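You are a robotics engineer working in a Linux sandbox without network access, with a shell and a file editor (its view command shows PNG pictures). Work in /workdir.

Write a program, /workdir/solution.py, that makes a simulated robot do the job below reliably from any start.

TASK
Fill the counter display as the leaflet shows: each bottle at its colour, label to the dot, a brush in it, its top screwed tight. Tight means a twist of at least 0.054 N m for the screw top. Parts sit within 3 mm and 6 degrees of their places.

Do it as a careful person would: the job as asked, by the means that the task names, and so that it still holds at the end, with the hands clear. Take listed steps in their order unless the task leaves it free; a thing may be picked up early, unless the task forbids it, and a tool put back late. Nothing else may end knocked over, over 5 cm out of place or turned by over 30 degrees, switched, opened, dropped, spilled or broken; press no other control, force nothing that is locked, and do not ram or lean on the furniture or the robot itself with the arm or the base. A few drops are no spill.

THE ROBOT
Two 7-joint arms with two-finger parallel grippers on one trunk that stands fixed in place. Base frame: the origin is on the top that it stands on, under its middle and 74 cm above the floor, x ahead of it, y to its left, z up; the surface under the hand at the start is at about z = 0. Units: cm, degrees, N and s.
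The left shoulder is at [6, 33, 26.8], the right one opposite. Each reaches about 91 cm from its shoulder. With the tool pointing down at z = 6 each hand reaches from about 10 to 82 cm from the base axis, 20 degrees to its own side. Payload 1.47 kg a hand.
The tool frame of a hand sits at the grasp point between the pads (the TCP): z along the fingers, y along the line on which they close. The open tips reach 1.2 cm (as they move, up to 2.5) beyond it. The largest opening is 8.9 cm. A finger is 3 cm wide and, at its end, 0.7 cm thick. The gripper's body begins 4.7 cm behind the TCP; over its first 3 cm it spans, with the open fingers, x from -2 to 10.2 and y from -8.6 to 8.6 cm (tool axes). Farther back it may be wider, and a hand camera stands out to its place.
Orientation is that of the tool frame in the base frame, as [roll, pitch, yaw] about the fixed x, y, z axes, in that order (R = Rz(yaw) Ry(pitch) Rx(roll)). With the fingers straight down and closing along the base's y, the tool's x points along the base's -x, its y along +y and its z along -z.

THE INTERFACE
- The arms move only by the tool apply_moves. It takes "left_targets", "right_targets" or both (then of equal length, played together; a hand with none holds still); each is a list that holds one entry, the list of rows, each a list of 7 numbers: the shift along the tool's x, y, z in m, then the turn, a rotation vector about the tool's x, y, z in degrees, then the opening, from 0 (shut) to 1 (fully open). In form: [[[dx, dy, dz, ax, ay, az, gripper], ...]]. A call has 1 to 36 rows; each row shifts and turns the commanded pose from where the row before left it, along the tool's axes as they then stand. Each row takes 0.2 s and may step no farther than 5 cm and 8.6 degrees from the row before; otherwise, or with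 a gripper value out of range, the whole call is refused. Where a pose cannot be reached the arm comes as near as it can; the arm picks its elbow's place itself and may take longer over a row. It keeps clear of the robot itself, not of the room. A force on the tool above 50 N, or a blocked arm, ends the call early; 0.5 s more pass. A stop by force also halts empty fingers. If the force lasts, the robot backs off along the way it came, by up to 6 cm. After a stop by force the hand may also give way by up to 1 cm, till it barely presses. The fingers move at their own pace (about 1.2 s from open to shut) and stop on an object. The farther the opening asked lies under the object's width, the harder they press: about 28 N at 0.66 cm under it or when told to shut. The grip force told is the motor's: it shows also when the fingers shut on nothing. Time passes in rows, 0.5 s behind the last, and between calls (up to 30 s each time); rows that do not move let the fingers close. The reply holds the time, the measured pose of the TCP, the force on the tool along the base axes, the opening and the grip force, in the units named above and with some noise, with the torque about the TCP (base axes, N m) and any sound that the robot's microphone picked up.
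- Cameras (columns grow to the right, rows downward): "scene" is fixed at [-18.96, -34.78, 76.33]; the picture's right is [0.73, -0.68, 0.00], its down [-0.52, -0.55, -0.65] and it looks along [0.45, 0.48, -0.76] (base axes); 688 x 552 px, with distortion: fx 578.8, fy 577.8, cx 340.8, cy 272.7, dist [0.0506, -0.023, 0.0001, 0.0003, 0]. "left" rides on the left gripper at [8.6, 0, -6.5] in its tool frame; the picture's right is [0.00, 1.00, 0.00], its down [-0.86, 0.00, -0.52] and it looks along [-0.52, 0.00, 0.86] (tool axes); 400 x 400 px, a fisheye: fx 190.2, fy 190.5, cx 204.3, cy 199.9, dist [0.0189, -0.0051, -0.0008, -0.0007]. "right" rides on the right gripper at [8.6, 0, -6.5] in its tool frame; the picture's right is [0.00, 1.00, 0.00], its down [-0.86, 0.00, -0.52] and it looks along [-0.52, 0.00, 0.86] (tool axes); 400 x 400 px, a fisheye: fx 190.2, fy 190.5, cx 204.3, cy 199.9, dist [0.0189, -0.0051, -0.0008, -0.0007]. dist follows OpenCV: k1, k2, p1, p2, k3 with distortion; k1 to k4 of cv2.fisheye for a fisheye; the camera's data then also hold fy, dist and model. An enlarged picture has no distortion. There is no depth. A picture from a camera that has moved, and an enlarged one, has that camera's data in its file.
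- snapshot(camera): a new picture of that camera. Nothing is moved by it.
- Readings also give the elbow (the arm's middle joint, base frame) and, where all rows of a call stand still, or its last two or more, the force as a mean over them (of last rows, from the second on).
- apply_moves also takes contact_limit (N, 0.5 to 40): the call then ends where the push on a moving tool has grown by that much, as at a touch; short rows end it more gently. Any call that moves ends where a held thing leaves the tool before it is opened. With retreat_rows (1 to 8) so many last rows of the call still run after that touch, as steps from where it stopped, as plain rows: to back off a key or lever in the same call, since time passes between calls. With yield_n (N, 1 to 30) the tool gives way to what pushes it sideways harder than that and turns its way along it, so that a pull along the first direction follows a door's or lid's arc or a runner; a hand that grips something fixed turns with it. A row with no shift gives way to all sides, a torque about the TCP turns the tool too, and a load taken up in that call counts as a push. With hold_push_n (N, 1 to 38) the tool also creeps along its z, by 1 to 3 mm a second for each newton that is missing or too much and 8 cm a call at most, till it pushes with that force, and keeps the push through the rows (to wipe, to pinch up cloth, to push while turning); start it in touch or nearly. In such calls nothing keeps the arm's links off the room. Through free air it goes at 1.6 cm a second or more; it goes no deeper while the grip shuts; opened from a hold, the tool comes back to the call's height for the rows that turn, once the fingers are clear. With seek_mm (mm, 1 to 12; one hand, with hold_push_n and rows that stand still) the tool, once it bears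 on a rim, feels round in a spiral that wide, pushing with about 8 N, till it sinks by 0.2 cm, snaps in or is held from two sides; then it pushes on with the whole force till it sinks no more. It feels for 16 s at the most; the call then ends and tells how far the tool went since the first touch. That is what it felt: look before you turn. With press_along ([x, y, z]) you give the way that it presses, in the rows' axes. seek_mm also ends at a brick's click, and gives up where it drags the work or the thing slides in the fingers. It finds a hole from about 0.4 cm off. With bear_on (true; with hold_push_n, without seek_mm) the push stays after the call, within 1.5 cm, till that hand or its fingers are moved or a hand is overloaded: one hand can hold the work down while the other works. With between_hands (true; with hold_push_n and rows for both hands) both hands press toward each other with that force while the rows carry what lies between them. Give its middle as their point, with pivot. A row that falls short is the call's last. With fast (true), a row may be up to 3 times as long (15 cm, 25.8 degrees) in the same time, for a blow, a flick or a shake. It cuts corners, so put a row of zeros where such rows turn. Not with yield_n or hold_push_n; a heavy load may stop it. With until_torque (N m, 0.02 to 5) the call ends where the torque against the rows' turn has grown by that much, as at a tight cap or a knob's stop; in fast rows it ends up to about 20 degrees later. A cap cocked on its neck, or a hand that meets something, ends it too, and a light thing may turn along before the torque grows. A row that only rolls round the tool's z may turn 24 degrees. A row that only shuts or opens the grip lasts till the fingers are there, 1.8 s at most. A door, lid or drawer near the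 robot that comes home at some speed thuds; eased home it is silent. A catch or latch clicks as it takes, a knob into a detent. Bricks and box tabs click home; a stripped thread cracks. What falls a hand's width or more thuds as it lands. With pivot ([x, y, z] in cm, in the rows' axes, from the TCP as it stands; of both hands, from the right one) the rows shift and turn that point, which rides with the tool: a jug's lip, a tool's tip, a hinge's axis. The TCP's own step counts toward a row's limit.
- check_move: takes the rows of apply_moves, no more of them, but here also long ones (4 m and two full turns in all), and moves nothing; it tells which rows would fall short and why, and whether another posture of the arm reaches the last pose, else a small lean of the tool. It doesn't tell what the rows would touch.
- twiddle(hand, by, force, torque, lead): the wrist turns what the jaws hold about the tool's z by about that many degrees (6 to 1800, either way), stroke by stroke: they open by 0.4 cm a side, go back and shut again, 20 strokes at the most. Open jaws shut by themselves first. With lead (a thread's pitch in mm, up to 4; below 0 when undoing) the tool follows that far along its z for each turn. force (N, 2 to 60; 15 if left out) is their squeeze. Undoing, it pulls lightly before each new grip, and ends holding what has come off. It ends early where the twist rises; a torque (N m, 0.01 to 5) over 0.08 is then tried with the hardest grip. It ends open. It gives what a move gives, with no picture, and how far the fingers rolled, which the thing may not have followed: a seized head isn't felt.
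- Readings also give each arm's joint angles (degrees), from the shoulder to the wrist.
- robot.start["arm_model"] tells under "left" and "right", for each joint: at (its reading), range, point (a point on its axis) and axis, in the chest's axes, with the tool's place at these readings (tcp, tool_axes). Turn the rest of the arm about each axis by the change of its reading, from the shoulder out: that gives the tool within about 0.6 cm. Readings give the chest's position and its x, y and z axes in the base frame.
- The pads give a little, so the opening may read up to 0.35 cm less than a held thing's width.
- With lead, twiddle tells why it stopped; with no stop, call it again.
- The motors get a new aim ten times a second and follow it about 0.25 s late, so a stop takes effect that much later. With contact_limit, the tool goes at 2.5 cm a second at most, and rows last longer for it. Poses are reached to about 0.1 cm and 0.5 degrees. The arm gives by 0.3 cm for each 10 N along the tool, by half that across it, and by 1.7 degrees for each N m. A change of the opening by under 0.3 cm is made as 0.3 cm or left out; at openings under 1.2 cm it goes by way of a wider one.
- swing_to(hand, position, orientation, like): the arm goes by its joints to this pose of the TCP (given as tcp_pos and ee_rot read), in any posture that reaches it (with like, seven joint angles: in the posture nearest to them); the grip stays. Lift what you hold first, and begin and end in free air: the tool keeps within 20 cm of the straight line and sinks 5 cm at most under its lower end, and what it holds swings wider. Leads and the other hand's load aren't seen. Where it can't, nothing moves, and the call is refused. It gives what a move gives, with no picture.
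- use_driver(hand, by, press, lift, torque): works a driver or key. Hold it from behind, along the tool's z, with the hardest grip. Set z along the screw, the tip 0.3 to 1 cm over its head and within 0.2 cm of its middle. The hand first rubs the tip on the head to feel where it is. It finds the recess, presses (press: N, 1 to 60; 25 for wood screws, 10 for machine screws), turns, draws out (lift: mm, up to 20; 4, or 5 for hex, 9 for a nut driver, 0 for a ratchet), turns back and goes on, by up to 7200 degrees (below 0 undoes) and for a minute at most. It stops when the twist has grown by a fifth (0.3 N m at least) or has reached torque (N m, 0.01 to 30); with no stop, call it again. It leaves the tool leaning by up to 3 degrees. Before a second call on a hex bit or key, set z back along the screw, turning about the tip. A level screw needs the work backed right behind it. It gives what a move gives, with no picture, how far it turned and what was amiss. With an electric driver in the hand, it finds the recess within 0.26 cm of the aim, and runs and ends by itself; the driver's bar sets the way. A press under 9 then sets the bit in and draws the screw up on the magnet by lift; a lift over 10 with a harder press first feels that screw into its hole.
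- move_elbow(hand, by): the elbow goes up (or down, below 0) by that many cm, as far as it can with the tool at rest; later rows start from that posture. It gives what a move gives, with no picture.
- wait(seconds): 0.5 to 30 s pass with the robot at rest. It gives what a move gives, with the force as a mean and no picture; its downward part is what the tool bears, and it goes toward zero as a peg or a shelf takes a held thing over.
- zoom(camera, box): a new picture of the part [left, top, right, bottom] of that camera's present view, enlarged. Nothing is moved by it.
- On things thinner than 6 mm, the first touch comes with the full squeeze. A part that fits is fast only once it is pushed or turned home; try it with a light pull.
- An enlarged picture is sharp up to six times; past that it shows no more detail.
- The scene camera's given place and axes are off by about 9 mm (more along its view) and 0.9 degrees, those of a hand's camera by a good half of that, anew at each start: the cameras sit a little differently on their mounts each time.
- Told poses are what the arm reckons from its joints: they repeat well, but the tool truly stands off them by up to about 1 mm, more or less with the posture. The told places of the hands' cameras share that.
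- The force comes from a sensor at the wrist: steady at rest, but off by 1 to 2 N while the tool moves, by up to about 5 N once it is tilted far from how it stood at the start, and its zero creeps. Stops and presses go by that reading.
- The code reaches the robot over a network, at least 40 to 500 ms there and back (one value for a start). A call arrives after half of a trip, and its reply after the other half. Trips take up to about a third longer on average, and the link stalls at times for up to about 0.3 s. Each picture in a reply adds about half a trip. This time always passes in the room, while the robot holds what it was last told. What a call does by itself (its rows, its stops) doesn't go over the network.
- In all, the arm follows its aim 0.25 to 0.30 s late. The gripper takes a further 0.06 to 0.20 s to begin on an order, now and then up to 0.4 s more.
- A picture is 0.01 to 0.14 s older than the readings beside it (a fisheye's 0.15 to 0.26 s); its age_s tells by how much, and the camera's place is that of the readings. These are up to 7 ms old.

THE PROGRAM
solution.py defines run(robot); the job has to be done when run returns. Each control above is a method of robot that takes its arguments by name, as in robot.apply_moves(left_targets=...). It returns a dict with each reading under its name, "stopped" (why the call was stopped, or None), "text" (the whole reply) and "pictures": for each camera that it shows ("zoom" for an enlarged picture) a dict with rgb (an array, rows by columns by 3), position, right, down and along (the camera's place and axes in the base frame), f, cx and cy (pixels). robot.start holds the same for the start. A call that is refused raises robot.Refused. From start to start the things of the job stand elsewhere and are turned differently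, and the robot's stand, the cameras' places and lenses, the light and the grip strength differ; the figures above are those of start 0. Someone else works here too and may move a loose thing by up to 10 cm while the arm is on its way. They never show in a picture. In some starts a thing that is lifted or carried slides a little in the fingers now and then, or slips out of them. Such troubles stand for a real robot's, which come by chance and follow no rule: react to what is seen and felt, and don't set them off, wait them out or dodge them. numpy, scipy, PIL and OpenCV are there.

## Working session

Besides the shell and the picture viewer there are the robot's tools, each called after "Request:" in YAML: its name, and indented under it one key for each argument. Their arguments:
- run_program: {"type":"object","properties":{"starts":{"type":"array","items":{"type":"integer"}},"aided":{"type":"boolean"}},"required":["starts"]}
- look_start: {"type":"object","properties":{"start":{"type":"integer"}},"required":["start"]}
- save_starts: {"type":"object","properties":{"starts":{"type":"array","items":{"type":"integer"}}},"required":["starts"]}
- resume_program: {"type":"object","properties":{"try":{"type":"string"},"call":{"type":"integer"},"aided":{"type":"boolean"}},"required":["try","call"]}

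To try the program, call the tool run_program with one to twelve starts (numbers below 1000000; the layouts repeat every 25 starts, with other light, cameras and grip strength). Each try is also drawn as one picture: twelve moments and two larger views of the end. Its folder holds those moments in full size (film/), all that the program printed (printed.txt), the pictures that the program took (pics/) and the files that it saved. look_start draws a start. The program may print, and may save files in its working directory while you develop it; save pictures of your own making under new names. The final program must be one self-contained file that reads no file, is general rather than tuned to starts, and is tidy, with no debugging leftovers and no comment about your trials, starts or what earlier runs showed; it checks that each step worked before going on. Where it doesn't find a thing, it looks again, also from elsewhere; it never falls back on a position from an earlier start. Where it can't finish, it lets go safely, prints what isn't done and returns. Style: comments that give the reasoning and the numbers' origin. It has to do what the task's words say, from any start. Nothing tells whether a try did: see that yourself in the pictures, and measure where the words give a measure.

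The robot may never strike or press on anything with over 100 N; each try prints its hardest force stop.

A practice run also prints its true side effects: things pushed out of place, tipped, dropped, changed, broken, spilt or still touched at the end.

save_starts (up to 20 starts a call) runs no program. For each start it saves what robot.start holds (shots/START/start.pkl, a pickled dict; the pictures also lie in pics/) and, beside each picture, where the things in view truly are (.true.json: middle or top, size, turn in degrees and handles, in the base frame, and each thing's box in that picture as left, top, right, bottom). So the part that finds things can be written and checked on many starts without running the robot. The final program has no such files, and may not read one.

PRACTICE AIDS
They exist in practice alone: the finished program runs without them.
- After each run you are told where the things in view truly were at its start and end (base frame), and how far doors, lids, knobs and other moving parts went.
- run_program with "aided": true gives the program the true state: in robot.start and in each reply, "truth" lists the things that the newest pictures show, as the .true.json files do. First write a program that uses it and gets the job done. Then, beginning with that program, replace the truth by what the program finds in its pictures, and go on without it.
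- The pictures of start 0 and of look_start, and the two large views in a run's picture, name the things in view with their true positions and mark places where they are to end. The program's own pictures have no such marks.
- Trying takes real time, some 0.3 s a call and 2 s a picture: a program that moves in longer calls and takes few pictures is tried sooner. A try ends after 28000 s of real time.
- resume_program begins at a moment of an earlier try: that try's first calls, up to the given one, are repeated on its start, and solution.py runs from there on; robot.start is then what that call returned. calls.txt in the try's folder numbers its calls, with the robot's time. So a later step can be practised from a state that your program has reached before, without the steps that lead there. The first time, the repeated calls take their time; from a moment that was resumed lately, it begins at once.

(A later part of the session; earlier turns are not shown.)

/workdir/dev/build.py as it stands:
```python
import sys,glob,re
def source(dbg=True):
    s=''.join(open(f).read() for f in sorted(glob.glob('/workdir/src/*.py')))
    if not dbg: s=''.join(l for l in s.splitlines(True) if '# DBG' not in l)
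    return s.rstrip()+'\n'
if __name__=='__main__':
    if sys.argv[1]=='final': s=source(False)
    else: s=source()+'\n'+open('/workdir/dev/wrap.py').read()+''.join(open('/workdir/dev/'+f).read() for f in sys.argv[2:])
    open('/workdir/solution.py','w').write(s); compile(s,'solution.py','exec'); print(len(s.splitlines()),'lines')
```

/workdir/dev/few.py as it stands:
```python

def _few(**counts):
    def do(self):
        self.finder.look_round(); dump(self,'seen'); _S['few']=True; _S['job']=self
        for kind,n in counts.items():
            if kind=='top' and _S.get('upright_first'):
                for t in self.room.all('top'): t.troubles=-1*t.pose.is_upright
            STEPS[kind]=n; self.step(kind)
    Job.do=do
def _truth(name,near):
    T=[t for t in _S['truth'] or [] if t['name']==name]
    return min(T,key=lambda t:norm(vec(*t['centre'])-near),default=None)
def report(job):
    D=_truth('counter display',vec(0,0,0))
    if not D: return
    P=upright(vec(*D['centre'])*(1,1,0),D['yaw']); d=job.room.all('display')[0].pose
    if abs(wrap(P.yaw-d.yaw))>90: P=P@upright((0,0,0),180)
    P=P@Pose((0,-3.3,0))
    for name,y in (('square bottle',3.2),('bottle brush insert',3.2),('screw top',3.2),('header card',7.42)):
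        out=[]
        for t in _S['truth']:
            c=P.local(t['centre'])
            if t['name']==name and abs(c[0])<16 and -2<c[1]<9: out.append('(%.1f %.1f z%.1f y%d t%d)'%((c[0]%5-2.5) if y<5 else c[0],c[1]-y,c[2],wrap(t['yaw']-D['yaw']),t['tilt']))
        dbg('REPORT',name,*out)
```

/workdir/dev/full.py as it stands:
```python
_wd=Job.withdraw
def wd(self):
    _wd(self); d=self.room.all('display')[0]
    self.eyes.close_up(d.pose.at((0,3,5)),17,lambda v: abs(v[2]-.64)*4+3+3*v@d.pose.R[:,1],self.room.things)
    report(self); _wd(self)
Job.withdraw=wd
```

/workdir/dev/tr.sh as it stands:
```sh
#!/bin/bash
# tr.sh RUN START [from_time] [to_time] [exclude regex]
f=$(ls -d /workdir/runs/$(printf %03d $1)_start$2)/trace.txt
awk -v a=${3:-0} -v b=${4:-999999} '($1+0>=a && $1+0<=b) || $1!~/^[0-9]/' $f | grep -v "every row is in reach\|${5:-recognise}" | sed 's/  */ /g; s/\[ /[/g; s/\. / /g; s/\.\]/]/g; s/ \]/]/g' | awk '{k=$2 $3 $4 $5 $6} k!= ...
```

View /workdir/runs/058_start408/film.png

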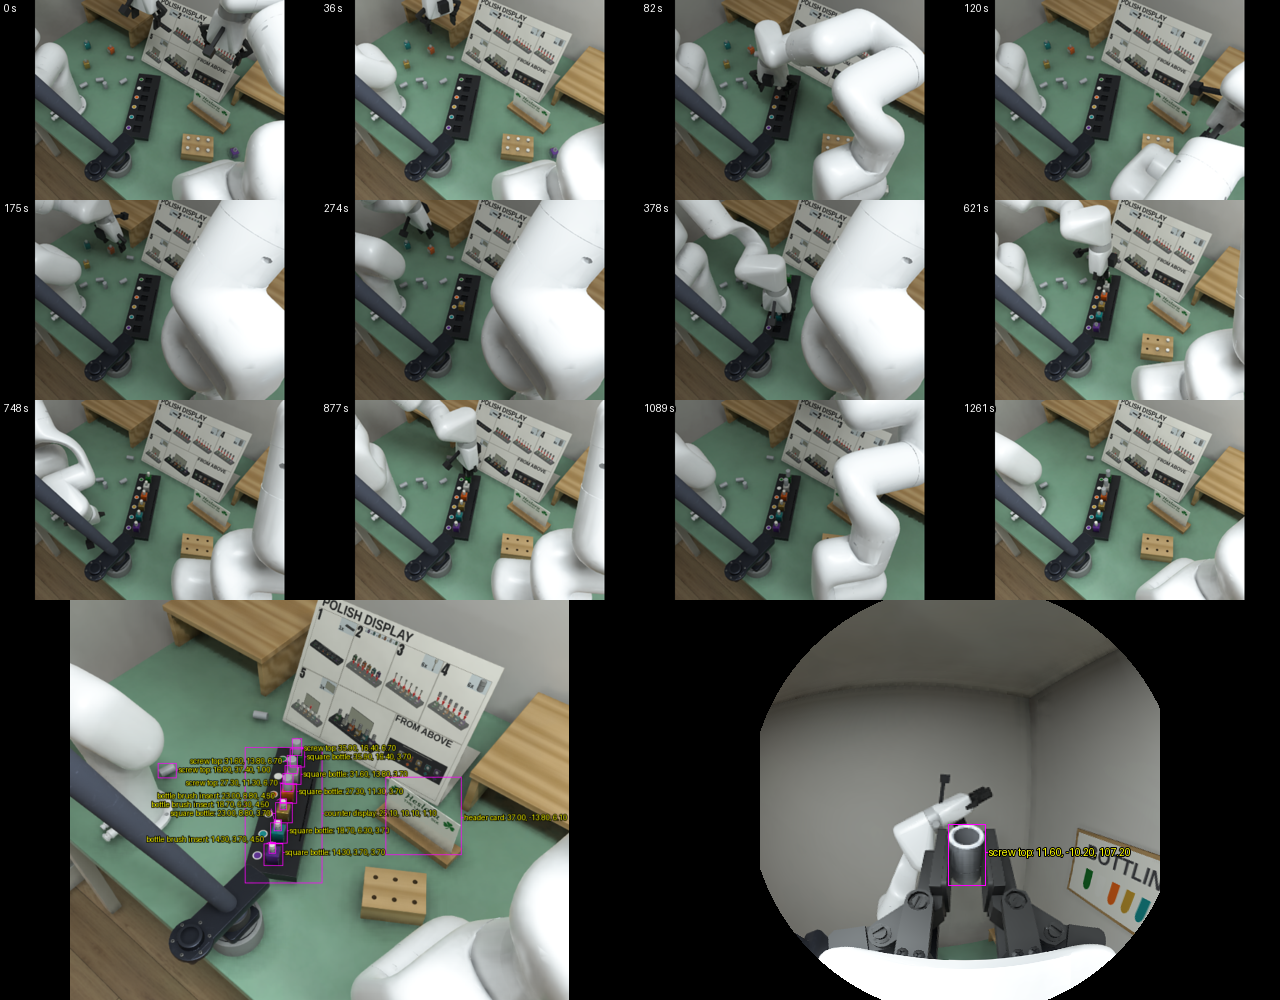

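```bash
cd /workdir; ls runs/058_start408; cat runs/058_start408/printed.txt | cut -c1-300; tail -75 runs/058_start408/calls.txt | cut -c1-260
```

```text
calls.txt
film
film.png
pics
printed.txt
solution.py
Not done: 3 x top, 1 x card, as a top can't be found or brought to its place.
648 1086.8 s swing_to
649 1089.1 s swing_to
650 1090.6 s swing_to
651 1092.3 s apply_moves
652 1092.4 s zoom
653 1092.7 s check_move
654 1093.8 s apply_moves
655 1096.7 s apply_moves
656 1098.1 s apply_moves
657 1099.2 s apply_moves
658 1100.8 s apply_moves
659 1102.5 s swing_to
660 1103.4 s apply_moves
661 1103.5 s check_move
662 1103.7 s zoom
663 1104.7 s apply_moves
664 1105.5 s apply_moves
665 1107.6 s apply_moves
666 1109.9 s apply_moves
667 1111.2 s apply_moves
668 1114.3 s apply_moves
669 1116.6 s apply_moves
670 1118.9 s apply_moves
671 1120.2 s apply_moves
672 1121.3 s apply_moves
673 1122.1 s apply_moves
674 1123.7 s apply_moves
675 1127.5 s swing_to
676 1127.7 s zoom
677 1128.0 s check_move
678 1128.9 s apply_moves
679 1131.8 s apply_moves
680 1133.8 s apply_moves
681 1135.5 s apply_moves
682 1135.6 s check_move
683 1143.5 s apply_moves
684 1151.0 s apply_moves
685 1151.2 s check_move
686 1152.4 s apply_moves
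687 1157.1 s apply_moves
688 1158.6 s apply_moves
689 1168.1 s apply_moves
690 1176.0 s apply_moves
691 1177.5 s apply_moves
692 1177.7 s check_move
693 1179.0 s apply_moves
694 1183.7 s apply_moves
695 1185.7 s apply_moves
696 1188.2 s apply_moves
697 1189.8 s apply_moves
698 1191.3 s apply_moves
699 1192.8 s apply_moves
700 1194.3 s apply_moves
701 1195.3 s apply_moves
702 1196.6 s apply_moves
703 1198.7 s apply_moves
704 1199.6 s apply_moves
705 1200.8 s apply_moves
706 1201.9 s apply_moves
707 1203.2 s swing_to
708 1208.7 s swing_to
709 1209.6 s apply_moves
710 1209.8 s zoom
711 1238.8 s apply_moves
712 1240.1 s swing_to
713 1241.0 s apply_moves
714 1241.1 s zoom
715 1241.4 s check_move
716 1242.3 s apply_moves
717 1245.2 s apply_moves
718 1246.7 s apply_moves
719 1247.8 s apply_moves
720 1255.5 s apply_moves
721 1258.4 s swing_to
722 1261.3 s swing_to
```

```bash
cd /workdir/dev; python3 build.py dev few.py full.py; cat wrap.py | head -120; sed -n '/^# Choosing a hand/,$p' ../src/80_plan.py | head -300
```

```text
3193 lines
# ---- development wrapper ----
import pickle as _pk, time as _tm, sys as _sys, traceback as _tb
np.set_printoptions(precision=2,suppress=True,linewidth=250)
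_S={'log':[],'t':0,'f':None,'truth':None,'link':None}
def dbg(*a):
    if _S['f'] is None: _S['f']=open('trace.txt','w')
    print('%.0f'%_S['t'],*[round(float(x),2) if isinstance(x,(float,np.floating)) else x for x in a],file=_S['f'],flush=True)
_call=Link.call
def _logged(self,control,**a):
    _S['link']=self; q0=control=='swing_to' and self.readings[a['hand']+'_joint angles']
    try: r=_call(self,control,**a)
    except Trouble as e:
        h=a.get('hand'); dbg('REFUSED',control,e,h and np.array(a.get('like',[])),h and self.readings[h+'_joint angles'],h and self.readings[('left' if h=='right' else 'right')+'_joint angles']); raise
    _S['t']=self.readings['time']; _S['n']=_S.get('n',0)+1
    if control=='swing_to':
        _S.setdefault('swings',[]).append(dict(t=_S['t'],hand=a['hand'],q0=q0,like=a['like'],q1=r[a['hand']+'_joint angles'],oq=r[('left' if a['hand']=='right' else 'right')+'_joint angles'],stopped=r['stopped']))
        if r['stopped'] and 'force' in r['stopped']: dbg('CRASH',_S['swings'][-1],r[a['hand']+'_wrist_force'])
    if r.get('truth') is not None: _S['truth']=r['truth']
    odd=[l for l in r['text'].split('\n') if not l.startswith(('left_','right_','chest','time','left joints','right joints','head pan','stops so far')) and 'changed by as much' not in l]
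    odd=[l[:200] for l in odd]
    if odd and control not in('snapshot','zoom'): dbg('  TEXT',control,odd)
    if control in('snapshot','zoom'): _S['data']={k:v for k,v in list(r['pictures'].values())[0].items() if k!='rgb'}
    return r
Link.call=_logged
def _wrap_pic(name):
    f=getattr(Hand,name)
    def g(self,*a):
        p=f(self,*a)
        if p is not None:
            p.n=len(_S['log']); fr=_sys._getframe(1)
            _S['log'].append(dict(tag=fr.f_code.co_name,up=fr.f_back.f_code.co_name,side=self.side,data=_S['data'],tool=(p.tool.p,p.tool.R),truth=_S['truth'],t=_S['t'],args=a,q=self.posture,oq=np.array(self.link.readings[('left' if self.side=='right' else 'right')+'_joint angles']),w=self.opening,load=self.load and (self.load.kind,self.hold.p,self.hold.R),call=_S['n']))
            _S.setdefault('mounts',{})[self.side]=self.mount
        return p
    setattr(Hand,name,g)
_wrap_pic('snapshot'); _wrap_pic('zoom')
def _finish(main):
    def run(robot):
        t0=_tm.time(); _S['start']={k:v for k,v in robot.start.items() if k!='pictures'}
        try: main(robot)
        except Exception: dbg(_tb.format_exc()); print(_tb.format_exc()[-600:])
        _pk.dump(dict(swings=_S.get('swings'),log=_S['log'],start=_S['start'],mounts={s:(m.place,m.twist) for s,m in _S.get('mounts',{}).items()}),open('log.pkl','wb')); dbg('END real',_tm.time()-t0,'cpu',_tm.process_time())
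    return run
if 'run' in globals(): run=_finish(run)
def _state(job):
    def P(p): return p and (p.p,p.R)
    T=job.room.things
    return dict(things=[dict(kind=t.kind,pose=P(t.pose),base=T.index(t.base) if t.base in T else None,home=t.home,marks=t.marks,colour=t.colour) for t in T],
      hands=[dict(side=h.side,load=T.index(h.load) if h.load in T else None,hold=P(h.hold),asked=h.asked,failed=list(h.failed_postures),mount=(h.mount.place,h.mount.twist)) for h in job.room.hands],
      readings={k:v for k,v in job.link.readings.items() if k not in('pictures','truth')},sides=job.room.sides,field=job.room.furniture.field.astype(np.float16),working=job.mover.working and job.mover.working.side,dots=job.eyes.dot_colours)
def dump(job,name):
    _S['k']=_S.get('k',0)+1
    if _S['k']<12: _pk.dump(_state(job),open('state_%s_%d.pkl'%(name,_S['t']),'wb'))
def truth_of(kind,near):
    N={'bottle':'square bottle','brush':'bottle brush insert','top':'screw top','card':'header card','display':'counter display'}
    T=[t for t in _S['truth'] or [] if t['name']==N[kind]]
    t=min(T,key=lambda t:norm(vec(*t['centre'])-near),default=None)
    return t and (vec(*t['centre'])-near,t['yaw'],t['tilt'])
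# Choosing a hand, a grasp and a place
# ======================================================================================

PAD = 1.55      # half a pad's width
HOVER = 7.0     # how far before its work a hand stops to look
SWEEP = 7.0     # how far a thing is pushed where no grasp reaches it

# How much wider than a thing the fingers open to come down, and to let go. The latter
# clears the neighbouring pockets.
OPEN = {"bottle": 1.8, "top": 1.5, "brush": 1.3, "card": 2.8}
LET_GO = {"bottle": 0.8, "top": 1.0, "brush": 1.0, "card": 1.3}

# From how high a thing is put down. The card's foot has to pass over the tops in the display.
DESCENT = {"bottle": HOVER, "top": HOVER, "brush": HOVER, "card": 10.0}

# Grips as (lean of the tool from the thing's axis, height of the pads' lowest corner over
# the thing's foot, how far their other corner reaches past the axis). The heights clear a
# pocket's rim, the table and the rack; the reach clears the table under a lying thing.
# A brush's leans from 45 degrees on are for one that has dropped and lies at 84 degrees.
GRIPS = {"bottle": [(0, 1.6, PAD)] + [(lean, 1.45, 1.2) for lean in (15, 38, 58, 90)],
         "top": [(0, 1.2, PAD), (38, 0.35, 0.78), (58, 0.35, 0.78), (90, 0.15, 0.78)],
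         "brush": [(0, 4.4, PAD), (15, 4.4, 2.45), (30, 4.4, 2.15), (45, 2.5, 0.52),
                   (58, 2.3, 0.52), (84, 3.0, 0.48), (84, 1.7, 0.48), (115, 4.4, -0.85)],
         "card": [(0, 8.2, PAD)]}
NECK_GRIPS = [(lean, NECK_FROM + 0.15, past)
              for lean, past in ((15, 2.3), (16, 1.0), (26, 1.9), (38, 2.5), (58, 1.7))]
GRASP_YAWS = {"bottle": 45, "top": 15, "brush": 15, "card": 180}    # the step between them

# The most that a posture may cost (an easy one costs under 1). A stop on the table is
# preferred to an awkward posture, where ways are tight and the robot may refuse them.
LIMITS = (2.3, 3.8, 5.3, 7.0, np.inf)


def width_in(kind, grasp):
    """How wide a thing is along the closing line of a grasp."""
    line = np.abs(grasp.R[:, 1])
    if kind in LENGTHS and line[2] > 0.1:
        return LENGTHS[kind] * line[2] + WIDTHS[kind] * norm(line[:2])
    if kind == "bottle" and grasp.at((0, 0, tip_reach(NECK_WIDTH)))[2] > NECK_FROM:
        return NECK_WIDTH
    return BOTTLE_DIAGONAL if kind == "bottle" and line[:2].min() > 0.5 else WIDTHS[kind]


def opening_for(kind, pose, grasp):
    """A brush that has dropped often lies close by a block, where the fingers have less room."""
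    is_dropped = kind == "brush" and not pose.is_upright
    return width_in(kind, grasp) + (0.7 if is_dropped else OPEN[kind])


def gripping(lean, low, past, yaw, sign, width):
    """The tool's pose for a grip, at a yaw and with the camera over or under the fingers."""
    R = tool_down(yaw, sign * lean)
    corner = sign * level(yaw) * (past - 2 * PAD * np.cos(np.radians(lean))) + UP * low
    return Pose(corner + sign * PAD * R[:, 0] - tip_reach(width) * R[:, 2], R)


def grasps(kind, pose, is_cramped):
    """Tool poses in the frame of a thing that stands or lies so, with their costs."""
    for grip, yaw, sign in itertools.product(GRIPS[kind], range(0, 360, GRASP_YAWS[kind]), (1, -1)):
        width = width_in(kind, Pose(R=rot("z", yaw)))
        grasp = gripping(*grip, yaw, sign, width)
        # A top that doesn't stand upright may be taken from its open end as well.
        for each in (grasp, END_FOR_END @ grasp)[:1 + (kind == "top")]:
            if (grip[0] or sign > 0) and is_handy(pose.R @ each.R):
                if not pose.is_upright:
                    yield 2 * (1 + (pose @ each).R[2, 2]), each
                elif width == WIDTHS[kind]:
                    yield grip[0] / 25, each
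    # Close to the robot or the furniture, the broad side of the hand has room only at some
    # yaws. These grasps allow more of them, and serve to take a thing to a better place.
    if kind == "bottle" and pose.is_upright and is_cramped:
        for grip, yaw, sign in itertools.product(NECK_GRIPS, range(0, 360, 15), (1, -1)):
            yield 1 + grip[0] / 25, gripping(*grip, yaw, sign, NECK_WIDTH)
    if kind in LENGTHS and abs(pose.R[2, 2]) < 0.1:
        yield from cross_grasps(kind, pose, is_cramped)


CARD_GRASPS = [gripping(*GRIPS["card"][0], yaw, 1, CARD_THICKNESS) for yaw in (0, 180)]


def cross_grasps(kind, pose, is_cramped):
    """A lying thing by its two ends, or askew; then the pads turn it straight as they shut."""
    middle = pose.at((0, 0, LENGTHS[kind] / 2))
    for side, askew, tilt in itertools.product((0, 90, 180, 270), (0, 15, -15, 30, -30),
                                               (0, 25, -25, 45, -45, 58, -58)):
        by_ends = side % 180 > 0
        if by_ends != (askew == 0):
            continue
        R = tool_down(heading(pose.R[:, 2]) + side + askew, tilt)
        # The pads' lowest corner reaches past the axis by as much as in the other grips.
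        inside = 0.78 / (abs(R[2, 0]) - R[2, 2])
        width = width_in(kind, Pose(R=pose.R.T @ R))
        tcp = (middle + (inside - tip_reach(width)) * R[:, 2]
               + np.sign(tilt) * (PAD - inside) * R[:, 0])
        cost = 0.5 + abs(tilt) / 60 + abs(askew) / 15
        yield cost, pose.inverse() @ Pose(tcp, R)
        if by_ends and tilt and is_cramped:     # the pads cover only the nearer half of each end
            yield cost + 0.5, pose.inverse() @ Pose(tcp - 0.8 * unit(R[:, 2] * (1, 1, 0)), R)


def scoops(pose):
    """Pinches on a long edge of a card that has fallen, as (cost, opening, path, grasp).

    The hand is too thick to come in along the card, so it comes in more steeply, with one
    tip under the edge. As it rises, the card swings up about its far edge into the grasp.
    """
    points, tip = (pose @ CARD_MIDDLE).at(card_points(0.2)), tip_reach(CARD_THICKNESS)
    for edge, x, yaw, lean, steeper, (depth, air) in itertools.product(
            (Pose(), UPSIDE_DOWN), np.linspace(-6.6, 6.6, 7), (0, 180), (0, 25),
            (0, 15, 30, 42, 54), ((2.2, 1.1), (1.3, 0.7))):
        entry = edge @ Pose((x, 0, CARD_HEIGHT), tool_down(yaw, lean))
        inward = Pose((0, 0, depth - tip))
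        tool = min((pose @ entry @ Pose(R=rot("x", sign * steeper)) @ inward for sign in (1, -1)),
                   key=lambda tool: tool.R[2, 2])
        across, aside, ahead = tool.local(points).T
        pinched = aside[(np.abs(across) < PAD + 0.1) & (ahead < tip + 0.1)]
        tool = tool @ Pose((0, (pinched.min() + pinched.max()) / 2, 0))
        before, after = (pose @ entry).R[:, 2], tool.R[:, 2]
        far = entry.local(CARD_CORNERS)[:, 2].max()
        arc = [tool.shifted(far * (before - way)) for way in (unit(before + after), after)]
        yield (abs(x) / 4 + lean / 40 + steeper / 30 + 2.2 - depth, np.ptp(pinched) + air,
               [backed(tool), tool, *arc, arc[-1].raised(HOVER)], entry @ inward)


def is_handy(R):
    """At the table the pads have to be level, and the fingers to point down by 28 degrees."""
    return abs(R[2, 1]) < 0.05 and R[2, 2] < -0.47


def backed(pose, by=HOVER):
    return pose @ Pose((0, 0, -by))


def lifted(kind, tool):
    """Out of the rack or the rest straight up; off the table, back the way the hand came."""
    return backed(tool, 2.5).raised(1) if kind in ("bottle", "top") else tool.raised(DESCENT[kind])


class Planner:
    """Plans for one thing in the room as it stands, or as if the thing had another pose.

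    A thing goes home, to its seat in the display, if some grasp allows that. Else it is
    stood on the open table to be taken anew. If even that can't be done, it is first
    shifted to a better place; a top that stands on its head has to lie in between.
    """

    def __init__(self, room, mover, thing, seat, pose=None):
        self.room, self.mover, self.thing, self.seat = room, mover, thing, seat
        self.kind, self.pose = thing.kind, pose or thing.pose
        self.display = room.all("display")[0].pose
        self.known = {}

    def goals(self):
        goals = ["home"] if self.thing.is_oriented else []
        goals += ["stand"] if self.kind in ("bottle", "top") else []
        goals += ["lie"] if self.kind == "top" and self.pose.is_inverted else []
        return goals + ([] if self.pose.is_upright or self.kind == "card" else ["shift"])

    def remember(self, name, pose, find):
        key = (name, *np.round(pose.p, 1), *np.round(pose.R, 2).ravel())
            self.known[key] = find()

    def homes(self):
        """Poses in the display; a round thing may sit at any yaw."""
        yaws = range(0, 360, 30) if self.kind in ("top", "brush") else [0]
        places = [(0.0, self.display @ upright(self.seat, yaw)) for yaw in yaws]
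        if self.kind == "card":     # both of its faces bear the same print
            places.append((5.0, self.display @ upright(self.seat, 180)))
        return places

    def air(self, points):
        """How far points are from all but this thing."""
        others = [thing for thing in self.room.things if thing is not self.thing]
        solids = Solids(FIXTURES + [box for thing in others for box in thing.boxes()])
        return np.minimum(solids.distance(points), self.room.furniture.distance(points))

    def free_places(self, stance):
        """Poses on the open table, best within both arms' easy reach."""
        points = grid(np.arange(13, 43, 3), np.arange(-45, 46, 3), [3]).reshape(-1, 3)
        air = self.air(points)
        reach = vec(*[norm((points - hand.arm.shoulder)[:, :2]) for hand in self.room.hands])
        way = norm((points - self.pose.p)[:, :2])
        cost = (np.maximum(9 - air, 0) / 3 + way / 60 + np.maximum(reach.max(axis=0) - 58, 0) / 8
                + np.maximum(28 - reach.min(axis=0), 0) / 5)
        cost[air < 3.5] = np.inf
        if self.pose.is_upright:
            cost[way < 4] = np.inf
        places = []
        while len(places) < 180 and np.isfinite(cost.min()):
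            best = points[cost.argmin()]
            places += [(cost.min(), upright(best * (1, 1, 0), yaw) @ stance)
                       for yaw in range(0, 360, 30)]
            cost[norm(points - best) < 7] = np.inf
        return places

    def places(self, goal):
        if goal in ("home", "screw"):
            return self.homes()
        middle = self.pose.at(CORES[self.kind].mean(axis=0))
        stance = {"stand": Pose(), "lie": LYING.get(self.kind),
                  "shift": self.pose.shifted(-self.room.ground(middle))}[goal]
        return self.remember(("places", goal), self.pose, lambda: self.free_places(stance))

    def leads_on(self, place, goal, limit):
        """Whether the thing can make its next move from this place, with some ease to spare."""
        if goal == "home":
            return True
        if self.kind == "top" and goal == "stand":
            place = upright(place.p)
        planner = Planner(self.room, self.mover, self.thing, self.seat, place)
        planner.known = self.known
        onward = "home" if place.is_upright or self.kind == "brush" else "stand"
        onward = "lie" if place.is_inverted else onward
        return self.remember(("onward", limit), place,
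                             lambda: any(planner.takes(onward, limit - 0.3, hasty=True)))

    def reach(self, hand, path, opening):
        """The obstacles, and the best cost and posture for a way down to a tool's pose and up."""
        obstacles = self.remember(hand, Pose(path[1].p.round()), lambda: self.mover.obstacles(
            hand, path[1].p, [self.thing]))
        postures = obstacles.postures(path, hand_balls(opening))
        return (obstacles, *postures[0][:2]) if postures else (obstacles, np.nan, None)

    def reach_to_take(self, hand, grasp):
        tool = self.pose @ grasp
        path = [backed(tool), tool, lifted(self.kind, tool)]
        return self.reach(hand, path, opening_for(self.kind, self.pose, grasp))[1:]

    def reach_to_put(self, hand, grasp, place, goal):
        tool, width = place @ grasp, width_in(self.kind, grasp)
        if self.kind == "brush" and goal == "home" and grasp.R[2, 2] > -0.8:
            tool = tool.raised(1.0)     # the pads stop on the bottle; the brush slides home
        over = backed(tool) if goal == "screw" else tool.raised(DESCENT[self.kind])
        path = [over, tool, backed(tool)]
        obstacles, cost, posture = self.reach(hand, path, width + LET_GO[self.kind])
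        if posture is not None and goal in ("home", "screw"):
            balls = hand_balls(width)
            if goal == "home":
                balls = with_load(balls, self.kind, grasp.inverse())
            seen = obstacles.dots_in_sight(self.display, path[0], balls)
            cost += 1.0 / seen if seen else np.nan
        if np.isfinite(cost) and goal == "screw":
            # A top is screwed on by turning the hand about it, best in few strokes.
            down = hand.arm.follow(posture[None], tool, 8)[0]
            back, forth = (obstacles.free_roll(down, way) for way in (-1, 1))
            cost += 150 / (back + forth) - forth / 300 if back + forth >= 45 else np.nan
        return cost, posture

    def reach_to_push(self, option):
        hand, start, end = option
        cost, posture = self.reach(hand, [start.raised(HOVER), start, end], 0.0)[1:]
        return None if posture is None else (cost, (hand, posture, start, end))

    def serves(self, grasp, goal):
        """The display takes only a plain grasp; an askew one is too unsure to stand a thing."""
        if goal in ("home", "screw"):
            steep = grasp.R[2, 2] < (-0.5 if self.kind == "brush" else 0.1)
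            return steep and width_in(self.kind, grasp) == WIDTHS[self.kind]
        return goal == "shift" or not (self.kind in LENGTHS and 0.1 < abs(grasp.R[2, 1]) < 0.9)

    def puts(self, hand, grasp, goal, limit=np.inf, hasty=False):
        """Each (cost, posture, place) that puts the thing down with this grasp, the best first."""
        def solve(option):
            cost, place = option
            more, posture = self.remember((hand, goal), place @ grasp,
                                          lambda: self.reach_to_put(hand, grasp, place, goal))
            return (more, (cost + more, posture, place)) if more <= limit else None

        places = self.places(goal) if self.serves(grasp, goal) else []
        options = [(cost, (cost, place)) for cost, place in places
                   if goal in ("home", "screw") or is_handy(place.R @ grasp.R)]
        usual = {"home": 0.7, "screw": -1}.get(goal, 1.5)
        return ranked(options, solve, np.inf if hasty else usual)

    def takes(self, goal, limit, hasty=False):
        """Each (hand, posture, grasp) with which the thing can be put at a goal, the best first."""
        def solve(option):
            hand, grasp = option
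            cost, posture = self.remember((hand, "take"), self.pose @ grasp,
                                          lambda: self.reach_to_take(hand, grasp))
            for more, _, _ in self.puts(hand, grasp, goal, limit, hasty) if cost <= limit else ():
                return cost + more, (hand, posture, grasp)
            return None

        options = [(cost + self.mover.cost_of(hand), (hand, grasp))
                   for cost, grasp in grasps(self.kind, self.pose, limit > LIMITS[0])
                   if self.serves(grasp, goal) for hand in self.room.hands]
        return ranked(options, solve, np.inf if hasty else 0.5)

    def best_put(self, hand, grasp, goal, limit):
        """The best (posture, place) from which the thing can go on, or None."""
        for _, posture, place in itertools.islice(self.puts(hand, grasp, goal, limit), 30):
            if self.leads_on(place, goal, limit):
                return posture, place
        return None

    def best_take(self):
        for limit, goal in itertools.product(LIMITS, self.goals()):
```

Request:
run_program:
  starts: [408,410]
  aided: true

```text
start 408: the program ran to its end; ended at 1808 s after 1059 calls; force stops 0; side effects: none; picture: runs/059_start408/film.png
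truly, at the start (base frame, cm): counter display middle [25.1, 10.1, 1.1], turned -150.0 degrees; square bottle middle [16.0, 46.9, 2.5], turned 136.0 degrees; bottle brush insert middle [18.2, -16.7, 3.4], turned -58.0 degrees; square bottle middle [19.2, -38.6, 2.5], turned 120.0 degrees; bottle brush insert middle [20.1, -19.7, 3.4], turned -58.0 degrees; square bottle middle [39.6, 43.2, 2.5], turned -95.0 degrees; bottle brush insert middle [21.9, -22.6, 3.4], turned -58.0 degrees; square bottle middle [25.7, 44.9, 2.5], turned 58.0 degrees; bottle brush insert middle [21.6, -14.6, 3.4], turned -58.0 degrees; square bottle middle [34.7, 54.7, 2.5], turned 66.0 degrees; bottle brush insert middle [23.5, -17.6, 3.4], turned -58.0 degrees; square bottle middle [28.8, -29.7, 2.5], turned 146.0 degrees; bottle brush insert middle [25.3, -20.5, 3.4], turned -58.0 degrees; header card middle [37.0, -13.8, 6.1], turned -95.0 degrees; screw top middle [16.8, 37.4, 1.0], turned -14.0 degrees; screw top middle [4.1, 19.4, 1.0], turned 73.0 degrees
truly, at the end (base frame, cm): counter display middle [25.1, 10.1, 1.1], turned -150.0 degrees; square bottle middle [35.9, 16.4, 3.7], turned -149.0 degrees; bottle brush insert middle [27.3, 11.3, 4.5], turned 3.0 degrees; square bottle middle [31.6, 13.8, 3.7], turned -149.0 degrees; square bottle middle [27.3, 11.3, 3.7], turned -149.0 degrees; square bottle middle [23.0, 8.8, 3.7], turned -149.0 degrees; square bottle middle [18.6, 6.3, 3.7], turned -149.0 degrees; square bottle middle [14.3, 3.8, 3.7], turned -149.0 degrees; header card middle [27.3, 6.3, 6.3], turned -150.0 degrees; screw top middle [18.6, 6.3, 6.7], turned -67.0 degrees; screw top middle [35.9, 16.4, 6.7], turned -75.0 degrees; screw top middle [27.3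, 11.3, 6.7], turned -27.0 degrees; screw top middle [23.0, 8.8, 6.7], turned -67.0 degrees; screw top middle [31.6, 13.8, 6.7], turned -99.0 degrees; screw top middle [14.3, 3.8, 6.7], turned -38.0 degrees
The display is filled.

start 410: the program ran to its end; ended at 1740 s after 1063 calls; force stops 0; side effects: none; picture: runs/059_start410/film.png
truly, at the start (base frame, cm): counter display middle [18.9, 8.9, 1.1], turned -89.0 degrees; square bottle middle [11.8, 47.5, 2.5], turned 19.0 degrees; bottle brush insert middle [18.2, -16.1, 3.4], turned -69.0 degrees; square bottle middle [7.6, -21.1, 2.5], turned -91.0 degrees; bottle brush insert middle [19.5, -19.4, 3.4], turned -69.0 degrees; square bottle middle [36.8, 40.1, 2.5], turned -50.0 degrees; bottle brush insert middle [20.7, -22.7, 3.4], turned -69.0 degrees; square bottle middle [20.2, 39.8, 2.5], turned -147.0 degrees; bottle brush insert middle [21.9, -14.7, 3.4], turned -69.0 degrees; square bottle middle [42.7, 42.1, 2.5], turned 26.0 degrees; bottle brush insert middle [23.2, -17.9, 3.4], turned -69.0 degrees; square bottle middle [19.5, -34.9, 2.5], turned 119.0 degrees; bottle brush insert middle [24.5, -21.2, 3.4], turned -69.0 degrees; header card middle [37.7, -8.8, 6.1], turned -94.0 degrees; screw top middle [4.9, 21.4, 1.0], turned -41.0 degrees; screw top middle [19.1, 32.7, 1.0], turned -149.0 degrees
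truly, at the end (base frame, cm): counter display middle [18.9, 8.9, 1.1], turned -89.0 degrees; square bottle middle [18.7, 21.4, 3.7], turned -88.0 degrees; square bottle middle [18.7, 16.5, 3.7], turned -88.0 degrees; square bottle middle [18.9, 11.4, 3.7], turned -88.0 degrees; square bottle middle [19.0, 6.4, 3.7], turned -88.0 degrees; square bottle middle [19.1, 1.4, 3.7], turned -88.0 degrees; square bottle middle [19.3, -3.6, 3.7], turned -88.0 degrees; header card middle [23.2, 9.0, 6.3], turned -89.0 degrees; screw top middle [18.9, 11.4, 6.7], turned -163.0 degrees; screw top middle [18.7, 16.5, 6.7], turned -171.0 degrees; screw top middle [19.0, 6.4, 6.7], turned -113.0 degrees; screw top middle [18.7, 21.4, 6.7], turned 29.0 degrees; screw top middle [19.1, 1.4, 6.7], turned -79.0 degrees; screw top middle [19.3, -3.6, 6.7], turned -39.0 degrees
The display is filled.
```

```bash
cd /workdir; W=170 dev/tr.sh 59 408 700 1600 | grep -v "back\|dots\|feel\|pressed\|TEXT" ; cat dev/res.py; ls runs/058_start408/pics | tail -8; sed -n '/def best_take/,$p' src/80_plan.py
```

```text
712 DONE brush 6 (array([-0.02, -0.06, -2.1]), -29.0, 0)
716 marks top [nan -0]
716 plan shift 2.3
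716 TAKE top 0 [4.11 19.42 0.95] left lean 65.91 [111 -28 -2 166 -7 67 -9]
725 confirm top 0.92 [-0.02 0.06 0] 0.15 0.62
731 gripped top left 1.89 [-0.03 0.04 -0.05]
732 PUT shift 2.3 [27.61 -1.34 0.95] [55 18 10 115 -15 71 -19]
745 set down top 0.01 [0 0.5 0.4]
748 plan home 2.3
748 TAKE top 0 [28 -3 0.95] left lean 58.0 [62 35 2 92 -8 85 -10]
753 confirm top 0.88 [0.22 -0.08 0] 14.09 0.5
761 gripped top left 1.89 [0 -0.1 -0.05]
762 PUT home 2.3 [35.93 16.33 5.5] [59 20 -6 114 -29 96 153]
790 TIGHTEN left [29 -20 0 149 0 51 -91] 0.0
809 gripped top left 1.89 [-0.01 -0.02 0.04]
888 screw tight 723.5 [0 0.07 0.07 0.07 0.15]
895 DONE top 1 (array([-0.05, 0 , -0.5]), -75.0, 0)
899 marks top [2.55 nan]
899 plan shift 2.3
899 TAKE top 1 [29.31 25.58 0.95] left lean 90.0 [18 -35 0 171 0 43 6]
909 confirm top 0.92 [-0.01 -0.02 0] 0.46 0.87
916 gripped top left 1.89 [-0.07 -0.01 0.07]
916 PUT shift 2.3 [29.61 -2.46 0.95] [59 3 -0 137 0 39 77]
930 set down top 0.03 [0.1 0.4 0.3]
933 plan home 2.3
933 TAKE top 1 [28 -3 0.95] left lean 58.0 [96 7 -17 136 -41 49 -52]
941 confirm top 0.91 [0.15 -0.2 0] 0.38 0.49
947 gripped top left 1.92 [0.01 0 -0.02]
948 PUT home 2.3 [31.63 13.88 5.5] [55 20 5 114 -27 100 159]
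976 TIGHTEN left [37 -25 0 152 -0 52 157] 0.0
985 gripped top left 1.89 [-0.02 -0 0.04]
1048 screw tight 716.3 [0 0.05 0.07 0.08]
1055 DONE top 2 (array([4.28, 2.51, -0.5]), -75.0, 0)
1055 plan home 2.3
1055 TAKE top 2 [22.34 29.44 1.7] right lean 0.03 [75 41 -0 78 0 61 45]
1073 confirm top 0.85 [0.03 -0.03 0] 0.0 0.87
1080 gripped top right 1.89 [-0.01 0.04 0.03]
1080 PUT home 2.3 [27.3 11.37 5.5] [64 8 -0 118 0 53 4]
1104 TIGHTEN right [64 8 -0 118 0 53 -146] 0.0
1115 gripped top right 1.89 [0.05 -0.02 0.02]
1176 screw tight 719.1 [0 0.05 0.07 0.08]
1183 DONE top 3 (array([8.58, 5 , -0.5]), -75.0, 0)
1191 marks top [2.39 nan]
1191 plan shift 2.3
1191 TAKE top 3 [23.48 34.18 0.95] right lean 90.0 [75 55 -0 56 0 69 119]
1221 confirm top 0.86 [-0.05 0.03 0] 0.12 0.86
1227 gripped top right 1.89 [0.02 0.05 0.04]
1228 PUT shift 2.3 [29.63 -2.51 0.95] [54 -6 0 147 0 38 37]
1242 set down top -0.02 [-0.2 -0.7 1.2]
1245 plan home 2.3
1245 TAKE top 3 [28 -3 0.95] left lean 58.0 [37 9 42 136 -50 53 -48]
1262 confirm top 0.93 [0.04 0.24 0] 0.64 0.49
1268 gripped top left 1.89 [-0.05 0.03 0.02]
1269 PUT home 2.3 [22.99 8.89 5.5] [82 22 -13 112 -14 102 162]
1272 REFUSED swing_to it found no way there; nothing moved [82.46 21.54 -12.92 111.75 -14.07 102.26 162.33] [31.7, -3.5, 44.1, 136.5, -37.8, 53.9, -62.9] [51.8, -24.9, 0.
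1298 TIGHTEN left [55 -30 -0 156 -0 54 145] 0.0
1308 gripped top left 1.89 [-0.01 -0.01 0.01]
1370 screw tight 717.7 [0 0.05 0.08 0.09]
1378 DONE top 4 (array([12.93, 7.58, -0.5]), -75.0, 0)
1382 marks top [2.6 nan]
1382 plan shift 2.3
1382 TAKE top 4 [16.79 37.4 0.95] left lean 122.0 [-7 -21 7 163 -6 69 -12]
1401 confirm top 0.92 [-0.13 0.03 0] 0.39 0.49
1407 gripped top left 1.89 [0 0.01 0.02]
1408 PUT shift 2.3 [20.64 -5.54 0.95] [25 10 31 132 32 55 50]
1427 set down top 0.0 [-0.2 0 -0.3]
1430 plan home 2.3
1430 TAKE top 4 [19 -6 0.95] left lean 58.0 [77 10 16 131 -40 57 -44]
1438 confirm top 0.91 [0.32 -0.12 0] 0.48 0.49
1445 gripped top left 1.89 [-0.01 -0.02 -0.03]
1446 PUT home 2.3 [18.64 6.3 5.5] [26 33 42 104 -8 109 -163]
1473 TIGHTEN left [65 -31 0 156 0 54 125] 0.0
1486 gripped top left 1.89 [-0.03 0.01 0.02]
1545 screw tight 721.4 [0 0.05 0.06 0.08 0.07]
1553 DONE top 5 (array([-0.06, -0.02, -0.5]), -67.0, 0)
1556 marks top [2.45 nan]
1556 plan shift 2.3
1556 TAKE top 5 [42.25 33.19 0.95] left lean 122.0 [-21 -8 -1 154 50 44 -127]
1571 confirm top 0.93 [-0.01 0.03 0] 0.06 1.0
1577 gripped top left 1.89 [-0 0.03 -0.04]
1578 PUT shift 2.3 [27.05 -4.41 0.95] [84 17 -13 119 -23 67 141]
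1599 set down top 0.01 [-0.3 0.5 0.5]

def resumed(robot,d,name):
    S=_pk.load(open(f'/workdir/runs/{d}/state_{name}.pkl','rb')); st=_pk.load(open(f'/workdir/runs/{d}/log.pkl','rb'))['start']
    pics={s:robot.snapshot(camera=s)['pictures'][s] for s in ('left','right')}
    class R:
        start=dict(st,**{k:v for k,v in robot.wait(seconds=.5).items() if k!='pictures'},pictures=pics); Refused=robot.Refused
        def __getattr__(s,k): return getattr(robot,k)
    job=Job(R()); room=job.room
    for t in S['things']:
        th=Thing(t['kind'],Pose(*t['pose'])); th.home,th.marks,th.colour=t['home'],t['marks'],t['colour']; th.is_tight=th.home is not None; room.things.append(th)
    for t,th in zip(S['things'],room.things): th.base=None if t['base'] is None else room.things[t['base']]
    for h,H in zip(S['hands'],room.hands):
        H.load=None if h['load'] is None else room.things[h['load']]; H.hold=h['hold'] and Pose(*h['hold']); H.asked=h['asked']; H.failed_postures=h['failed']; H.mount.place,H.mount.twist=h['mount']
        if H.load: H.width=WIDTHS[H.load.kind]
        if H.side==S['working']: job.mover.working=H
    room.sides=S['sides']; job.eyes.dot_colours=S['dots']; room.furniture.field=S['field'].astype(float)
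    return job
720_zoom.json
720_zoom.png
734_zoom.json
734_zoom.png
769_zoom.json
769_zoom.png
774_zoom.json
774_zoom.png
    def best_take(self):
        for limit, goal in itertools.product(LIMITS, self.goals()):
            for hand, posture, grasp in itertools.islice(self.takes(goal, limit), 6):
                if self.best_put(hand, grasp, goal, limit):
                    dbg("plan", goal, limit)  # DBG
                    return hand, posture, grasp
        return None

    def best_sweep(self):
        """(hand, posture, start, end) to push a thing out of a corner with the shut fingers."""
        middle, options = self.thing.middle, []
        load, balls = vec(*LOAD_BALLS[self.kind]), hand_balls(0.0)
        pads = balls[balls[:, 2] > 0]
        for yaw in range(0, 360, 15):
            way = level(yaw)
            track = middle + np.linspace(0, SWEEP, 8)[:, None] * way
            air = self.air(track)
            # The track has to end in the open, and well ahead of the table's near edge.
            if air.min() < min(air[0] - 0.2, 1.5) or air[-1] < 3.5 or track[-1, 0] < 5:
                continue
            rear = np.min((self.pose.at(load[:, :3]) - middle) @ way - load[:, 3])
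            for turned, tilt, aside in itertools.product(range(0, 360, 90), (0, 25, -25),
                                                         (0, 1, -1)):
                # The tips go down just behind the thing and keep 0.25 cm over the ground.
                R = tool_down(yaw + turned, tilt)
                front, low = np.max(pads[:, :3] @ R.T @ vec(way, -UP).T + pads[:, 3:4], axis=0)
                at = Pose(self.room.ground(middle) + aside * level(yaw + 90) + UP * (low + 0.25), R)
                ends = at.shifted((rear - front - 0.4) * way), at.shifted((SWEEP - front - 1) * way)
                cost = max(8 - air[-1], 0) / 2 + abs(tilt) / 25 + abs(aside)
                options += [(cost, (hand, *ends)) for hand in self.room.hands]
        return next(ranked(options, self.reach_to_push), None)

    def best_scoop(self):
        """(hand, posture, opening, path, grasp) to take up a card that has fallen."""
        def solve(option):
            hand, opening, path, grasp = option
            cost, posture = self.reach(hand, path, opening)[1:]
            if posture is None:
                return None
            # Its own way home saves passing it to the other hand.
            onward = [more + cost for extra, holder, each in (
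                (0, hand, grasp), *((2, self.room.other(hand), each) for each in CARD_GRASPS))
                for more in [extra + put[0] for put in self.puts(holder, each, "home")]]
            return (min(onward), (hand, posture, opening, path, grasp)) if onward else None

        options = [(cost + self.mover.cost_of(hand), (hand, *scoop))
                   for cost, *scoop in scoops(self.pose) for hand in self.room.hands]
        return next(ranked(options, solve, 1.5), None)

    def best_drag(self):
        """(hand, posture, start, end) to slide a card that leans on its rest right onto it.

        Once its middle is over the rest, it tips level and its edges stand out in the air.
        """
        normal = self.pose.R[:, 1]
        if abs(normal[2]) > 0.997:      # it lies level
            return None
        uphill = unit(normal * (1, 1, 0) * -normal[2])
        points = (self.pose @ CARD_MIDDLE).at(card_points(0.2)).reshape(-1, 3)
        points = points[np.abs((points - self.thing.middle) @ np.cross(UP, uphill)) < 0.2]
        low = points[points[:, 2].argmin()]
        slope = unit(points[points[:, 2].argmax()] - low)
        # From the table it goes uphill, till its lower edge is 3 cm before the rest. With
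        # that edge on the rest already, its middle has to take the edge's place.
        way = np.clip(REST_TOP / slope[2] - 3.0, 1.5, 6.0) if low[2] < 1.0 else -4.5
        options = []
        # The tips press near the lower edge, so that the card doesn't tip up under them.
        for inside, lean, sign in itertools.product((0.6, 2.0, 3.5, 5.0), (0, 20, 40), (1, -1)):
            tip = gripping(lean, 0.4, 2 * PAD * np.cos(np.radians(lean)), heading(-sign * uphill),
                           sign, 0.0)
            start = tip.shifted(low + inside * slope)
            options += [(inside + lean / 40, (hand, start, start.shifted(way * uphill)))
                        for hand in self.room.hands]
        return next(ranked(options, self.reach_to_push), None)

    def best_hand_over(self, giver):
        """(posture, pose) for the giver, and (posture, grasp) for the other hand.

        The hands meet high between the shoulders, with the card's top toward the taker.
        """
        def solve(option):
            place, grasp = option
            pose, tool = place @ giver.hold.inverse(), place @ grasp
            for cost, posture, _ in self.mover.obstacles(giver, place.p).postures(
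                    [pose, backed(pose)], self.mover.balls(giver)):
                for more, other, _ in Obstacles(self.room, taker, posture, [self.thing]).postures(
                        [backed(tool), tool], hand_balls(opening_for("card", place, grasp))):
                    return cost + more, (posture, pose, other, grasp)
            return None

        taker = self.room.other(giver)
        side = np.sign(taker.arm.shoulder[1])
        options = [(0.0, (Pose((x, 0, 36), rot("x", -side * lean) @ rot("z", roll))
                          @ CARD_MIDDLE.inverse(), grasp))
                   for grasp in CARD_GRASPS if any(self.puts(taker, grasp, "home"))
                   for x in (30, 38) for lean in (90, 65) for roll in range(0, 360, 45)]
        return next(ranked(options, solve, 3.0), None)

    def best_screwing(self):
        """(hand, posture, place, grasp) to turn a top; the hand leans only where it must."""
        def solve(option):
            hand, grasp = option
            for cost, posture, place in self.puts(hand, grasp, "screw"):
                return cost, (hand, posture, place, grasp)
            return None

        # With the TCP on the top's axis, a push down adds nothing to the twist that is read.
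        tcp = UP * (GRIPS["top"][0][1] + tip_reach(TOP_WIDTH))
        options = [(self.mover.cost_of(hand) + cost, (hand, Pose(tcp, tool_down(0, lean))))
                   for hand in self.room.hands
                   for cost, lean in ((0, 0), (1.2, 15), (1.2, -15), (1.5, 30), (1.5, -30))]
        return next(ranked(options, solve), None)
```

```bash
cd /workdir; cat > solution.py <<'E'
def run(robot):
    s=robot.start
    print({k:v for k,v in s.items() if k.startswith('right') or k=='time'})
E
```

```text
(no output)
```

Request:
resume_program:
  try: "058_start408"
  call: 718

```text
start 408: the program ran to its end; ended at 1247 s after 0 calls; force stops 0; side effects: bt cap is still touched; picture: runs/060_start408/film.png
truly, at the start (base frame, cm): counter display middle [25.1, 10.1, 1.1], turned -150.0 degrees; square bottle middle [16.0, 46.9, 2.5], turned 136.0 degrees; bottle brush insert middle [18.2, -16.7, 3.4], turned -58.0 degrees; square bottle middle [19.2, -38.6, 2.5], turned 120.0 degrees; bottle brush insert middle [20.1, -19.7, 3.4], turned -58.0 degrees; square bottle middle [39.6, 43.2, 2.5], turned -95.0 degrees; bottle brush insert middle [21.9, -22.6, 3.4], turned -58.0 degrees; square bottle middle [25.7, 44.9, 2.5], turned 58.0 degrees; bottle brush insert middle [21.6, -14.6, 3.4], turned -58.0 degrees; square bottle middle [34.7, 54.7, 2.5], turned 66.0 degrees; bottle brush insert middle [23.5, -17.6, 3.4], turned -58.0 degrees; square bottle middle [28.8, -29.7, 2.5], turned 146.0 degrees; bottle brush insert middle [25.3, -20.5, 3.4], turned -58.0 degrees; header card middle [37.0, -13.8, 6.1], turned -95.0 degrees; screw top middle [16.8, 37.4, 1.0], turned -14.0 degrees; screw top middle [4.1, 19.4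, 1.0], turned 73.0 degrees
truly, at the end (base frame, cm): counter display middle [25.1, 10.1, 1.1], turned -150.0 degrees; square bottle middle [35.9, 16.4, 3.7], turned -149.0 degrees; bottle brush insert middle [27.3, 11.3, 4.5], turned -25.0 degrees; square bottle middle [31.6, 13.8, 3.7], turned -149.0 degrees; bottle brush insert middle [23.0, 8.8, 4.5], turned -59.0 degrees; square bottle middle [27.3, 11.3, 3.7], turned -149.0 degrees; bottle brush insert middle [14.3, 3.7, 4.5], turned -29.0 degrees; square bottle middle [23.0, 8.8, 3.7], turned -150.0 degrees; bottle brush insert middle [35.9, 16.4, 4.5], turned -27.0 degrees; square bottle middle [18.7, 6.3, 3.7], turned -150.0 degrees; bottle brush insert middle [31.6, 13.8, 4.5], turned -27.0 degrees; square bottle middle [14.3, 3.7, 3.7], turned -149.0 degrees; bottle brush insert middle [18.7, 6.3, 4.5], turned 1.0 degrees; header card middle [37.0, -13.8, 6.1], turned -95.0 degrees; screw top middle [16.8, 37.4, 1.0], turned -14.0 degrees; screw top middle [35.9, 16.4, 6.7], turned -76.0 degrees
{'time': 1246.7, 'right_tcp_pos': [23.35, 34.12, 2.54], 'right_ee_rot': [179.9, -0.2, -43.3], 'right_wrist_force': [-0.3, 0.1, 0.6], 'right_mean force': [-0.4, 0.04, 0.68], 'right_ft_torque': [0.0, -0.05, 0.0], 'right_gripper_width': 1.89, 'right_finger_force': 19.6, 'right_joint angles': [76.2, 60.2, -1.3, 58.4, 1.1, 61.7, 118.3], 'right_elbow': [12.8, -5.8, 36.8], "right joints allow a turn about the tool's z of": [60.0, -200.0]}
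```

```bash
cd /workdir; grep -n "\.hold\b" src/*.py | cut -c1-170
```

```text
src/40_hand.py:30:        self.hold = None        # that thing's pose in the tool frame
src/50_room.py:144:            balls = with_load(balls, other.load.kind, other.hold)
src/50_room.py:398:        return balls if hand.load is None else with_load(balls, hand.load.kind, hand.hold)
src/50_room.py:413:                hand.hold.R[:, 2] if is_open_bottle else None, attempt)
src/80_plan.py:382:            pose, tool = place @ giver.hold.inverse(), place @ grasp
src/85_work.py:47:        hand.hold = (tool.inverse() @ thing.pose).shifted(-tool.local(hand.pose.p) * (1, 0, 1))
src/85_work.py:68:        hand.zoom(hand.pose.at(hand.hold.at(CORES[thing.kind].mean(axis=0))), 3.5)  # DBG
src/85_work.py:113:        hand.load, hand.hold, hand.width = card, grasp.inverse(), CARD_THICKNESS
src/85_work.py:116:        dbg("  up", hand.opening, hand.reading("wrist_force")); hand.zoom(hand.pose.at((0, 0, 6)), 9); hand.link.call("snapshot", camera="scene"); dbg(
src/85_work.py:121:        tool = pose @ giver.hold @ grasp
src/85_work.py:126:        card.pose = pose @ giver.hold
src/85_work.py:143:        tool = place @ hand.hold.inverse()
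src/85_work.py:147:        hand.zoom(hand.pose.at(hand.hold.at(CORES[hand.load.kind].mean(axis=0))), 3.5)  # DBG
src/85_work.py:180:        over = (place @ hand.hold.inverse()).raised(DESCENT[thing.kind])
src/85_work.py:239:        tool = place @ hand.hold.inverse()
src/85_work.py:247:        tool = place @ hand.hold.inverse()
src/85_work.py:266:        tool = place @ hand.hold.inverse()
src/85_work.py:291:            return rim @ corner @ Pose(-end * half) @ hand.hold.inverse()
src/85_work.py:294:            return rim.local((hand.pose @ hand.hold).at(end * half))
src/85_work.py:297:        end = np.sign(hand.hold.R[0, 0])
src/85_work.py:307:        hand.hold = hand.hold @ Pose((0, 0, -(heights[1] + heights[-1]) / 2), rot("y", droop))
src/90_job.py:186:            plan = planner.best_put(hand, hand.hold.inverse(), goal, limit + 0.4)
src/90_job.py:215:        _, posture = planner.reach_to_put(hand, hand.hold.inverse(), place, "back")
```

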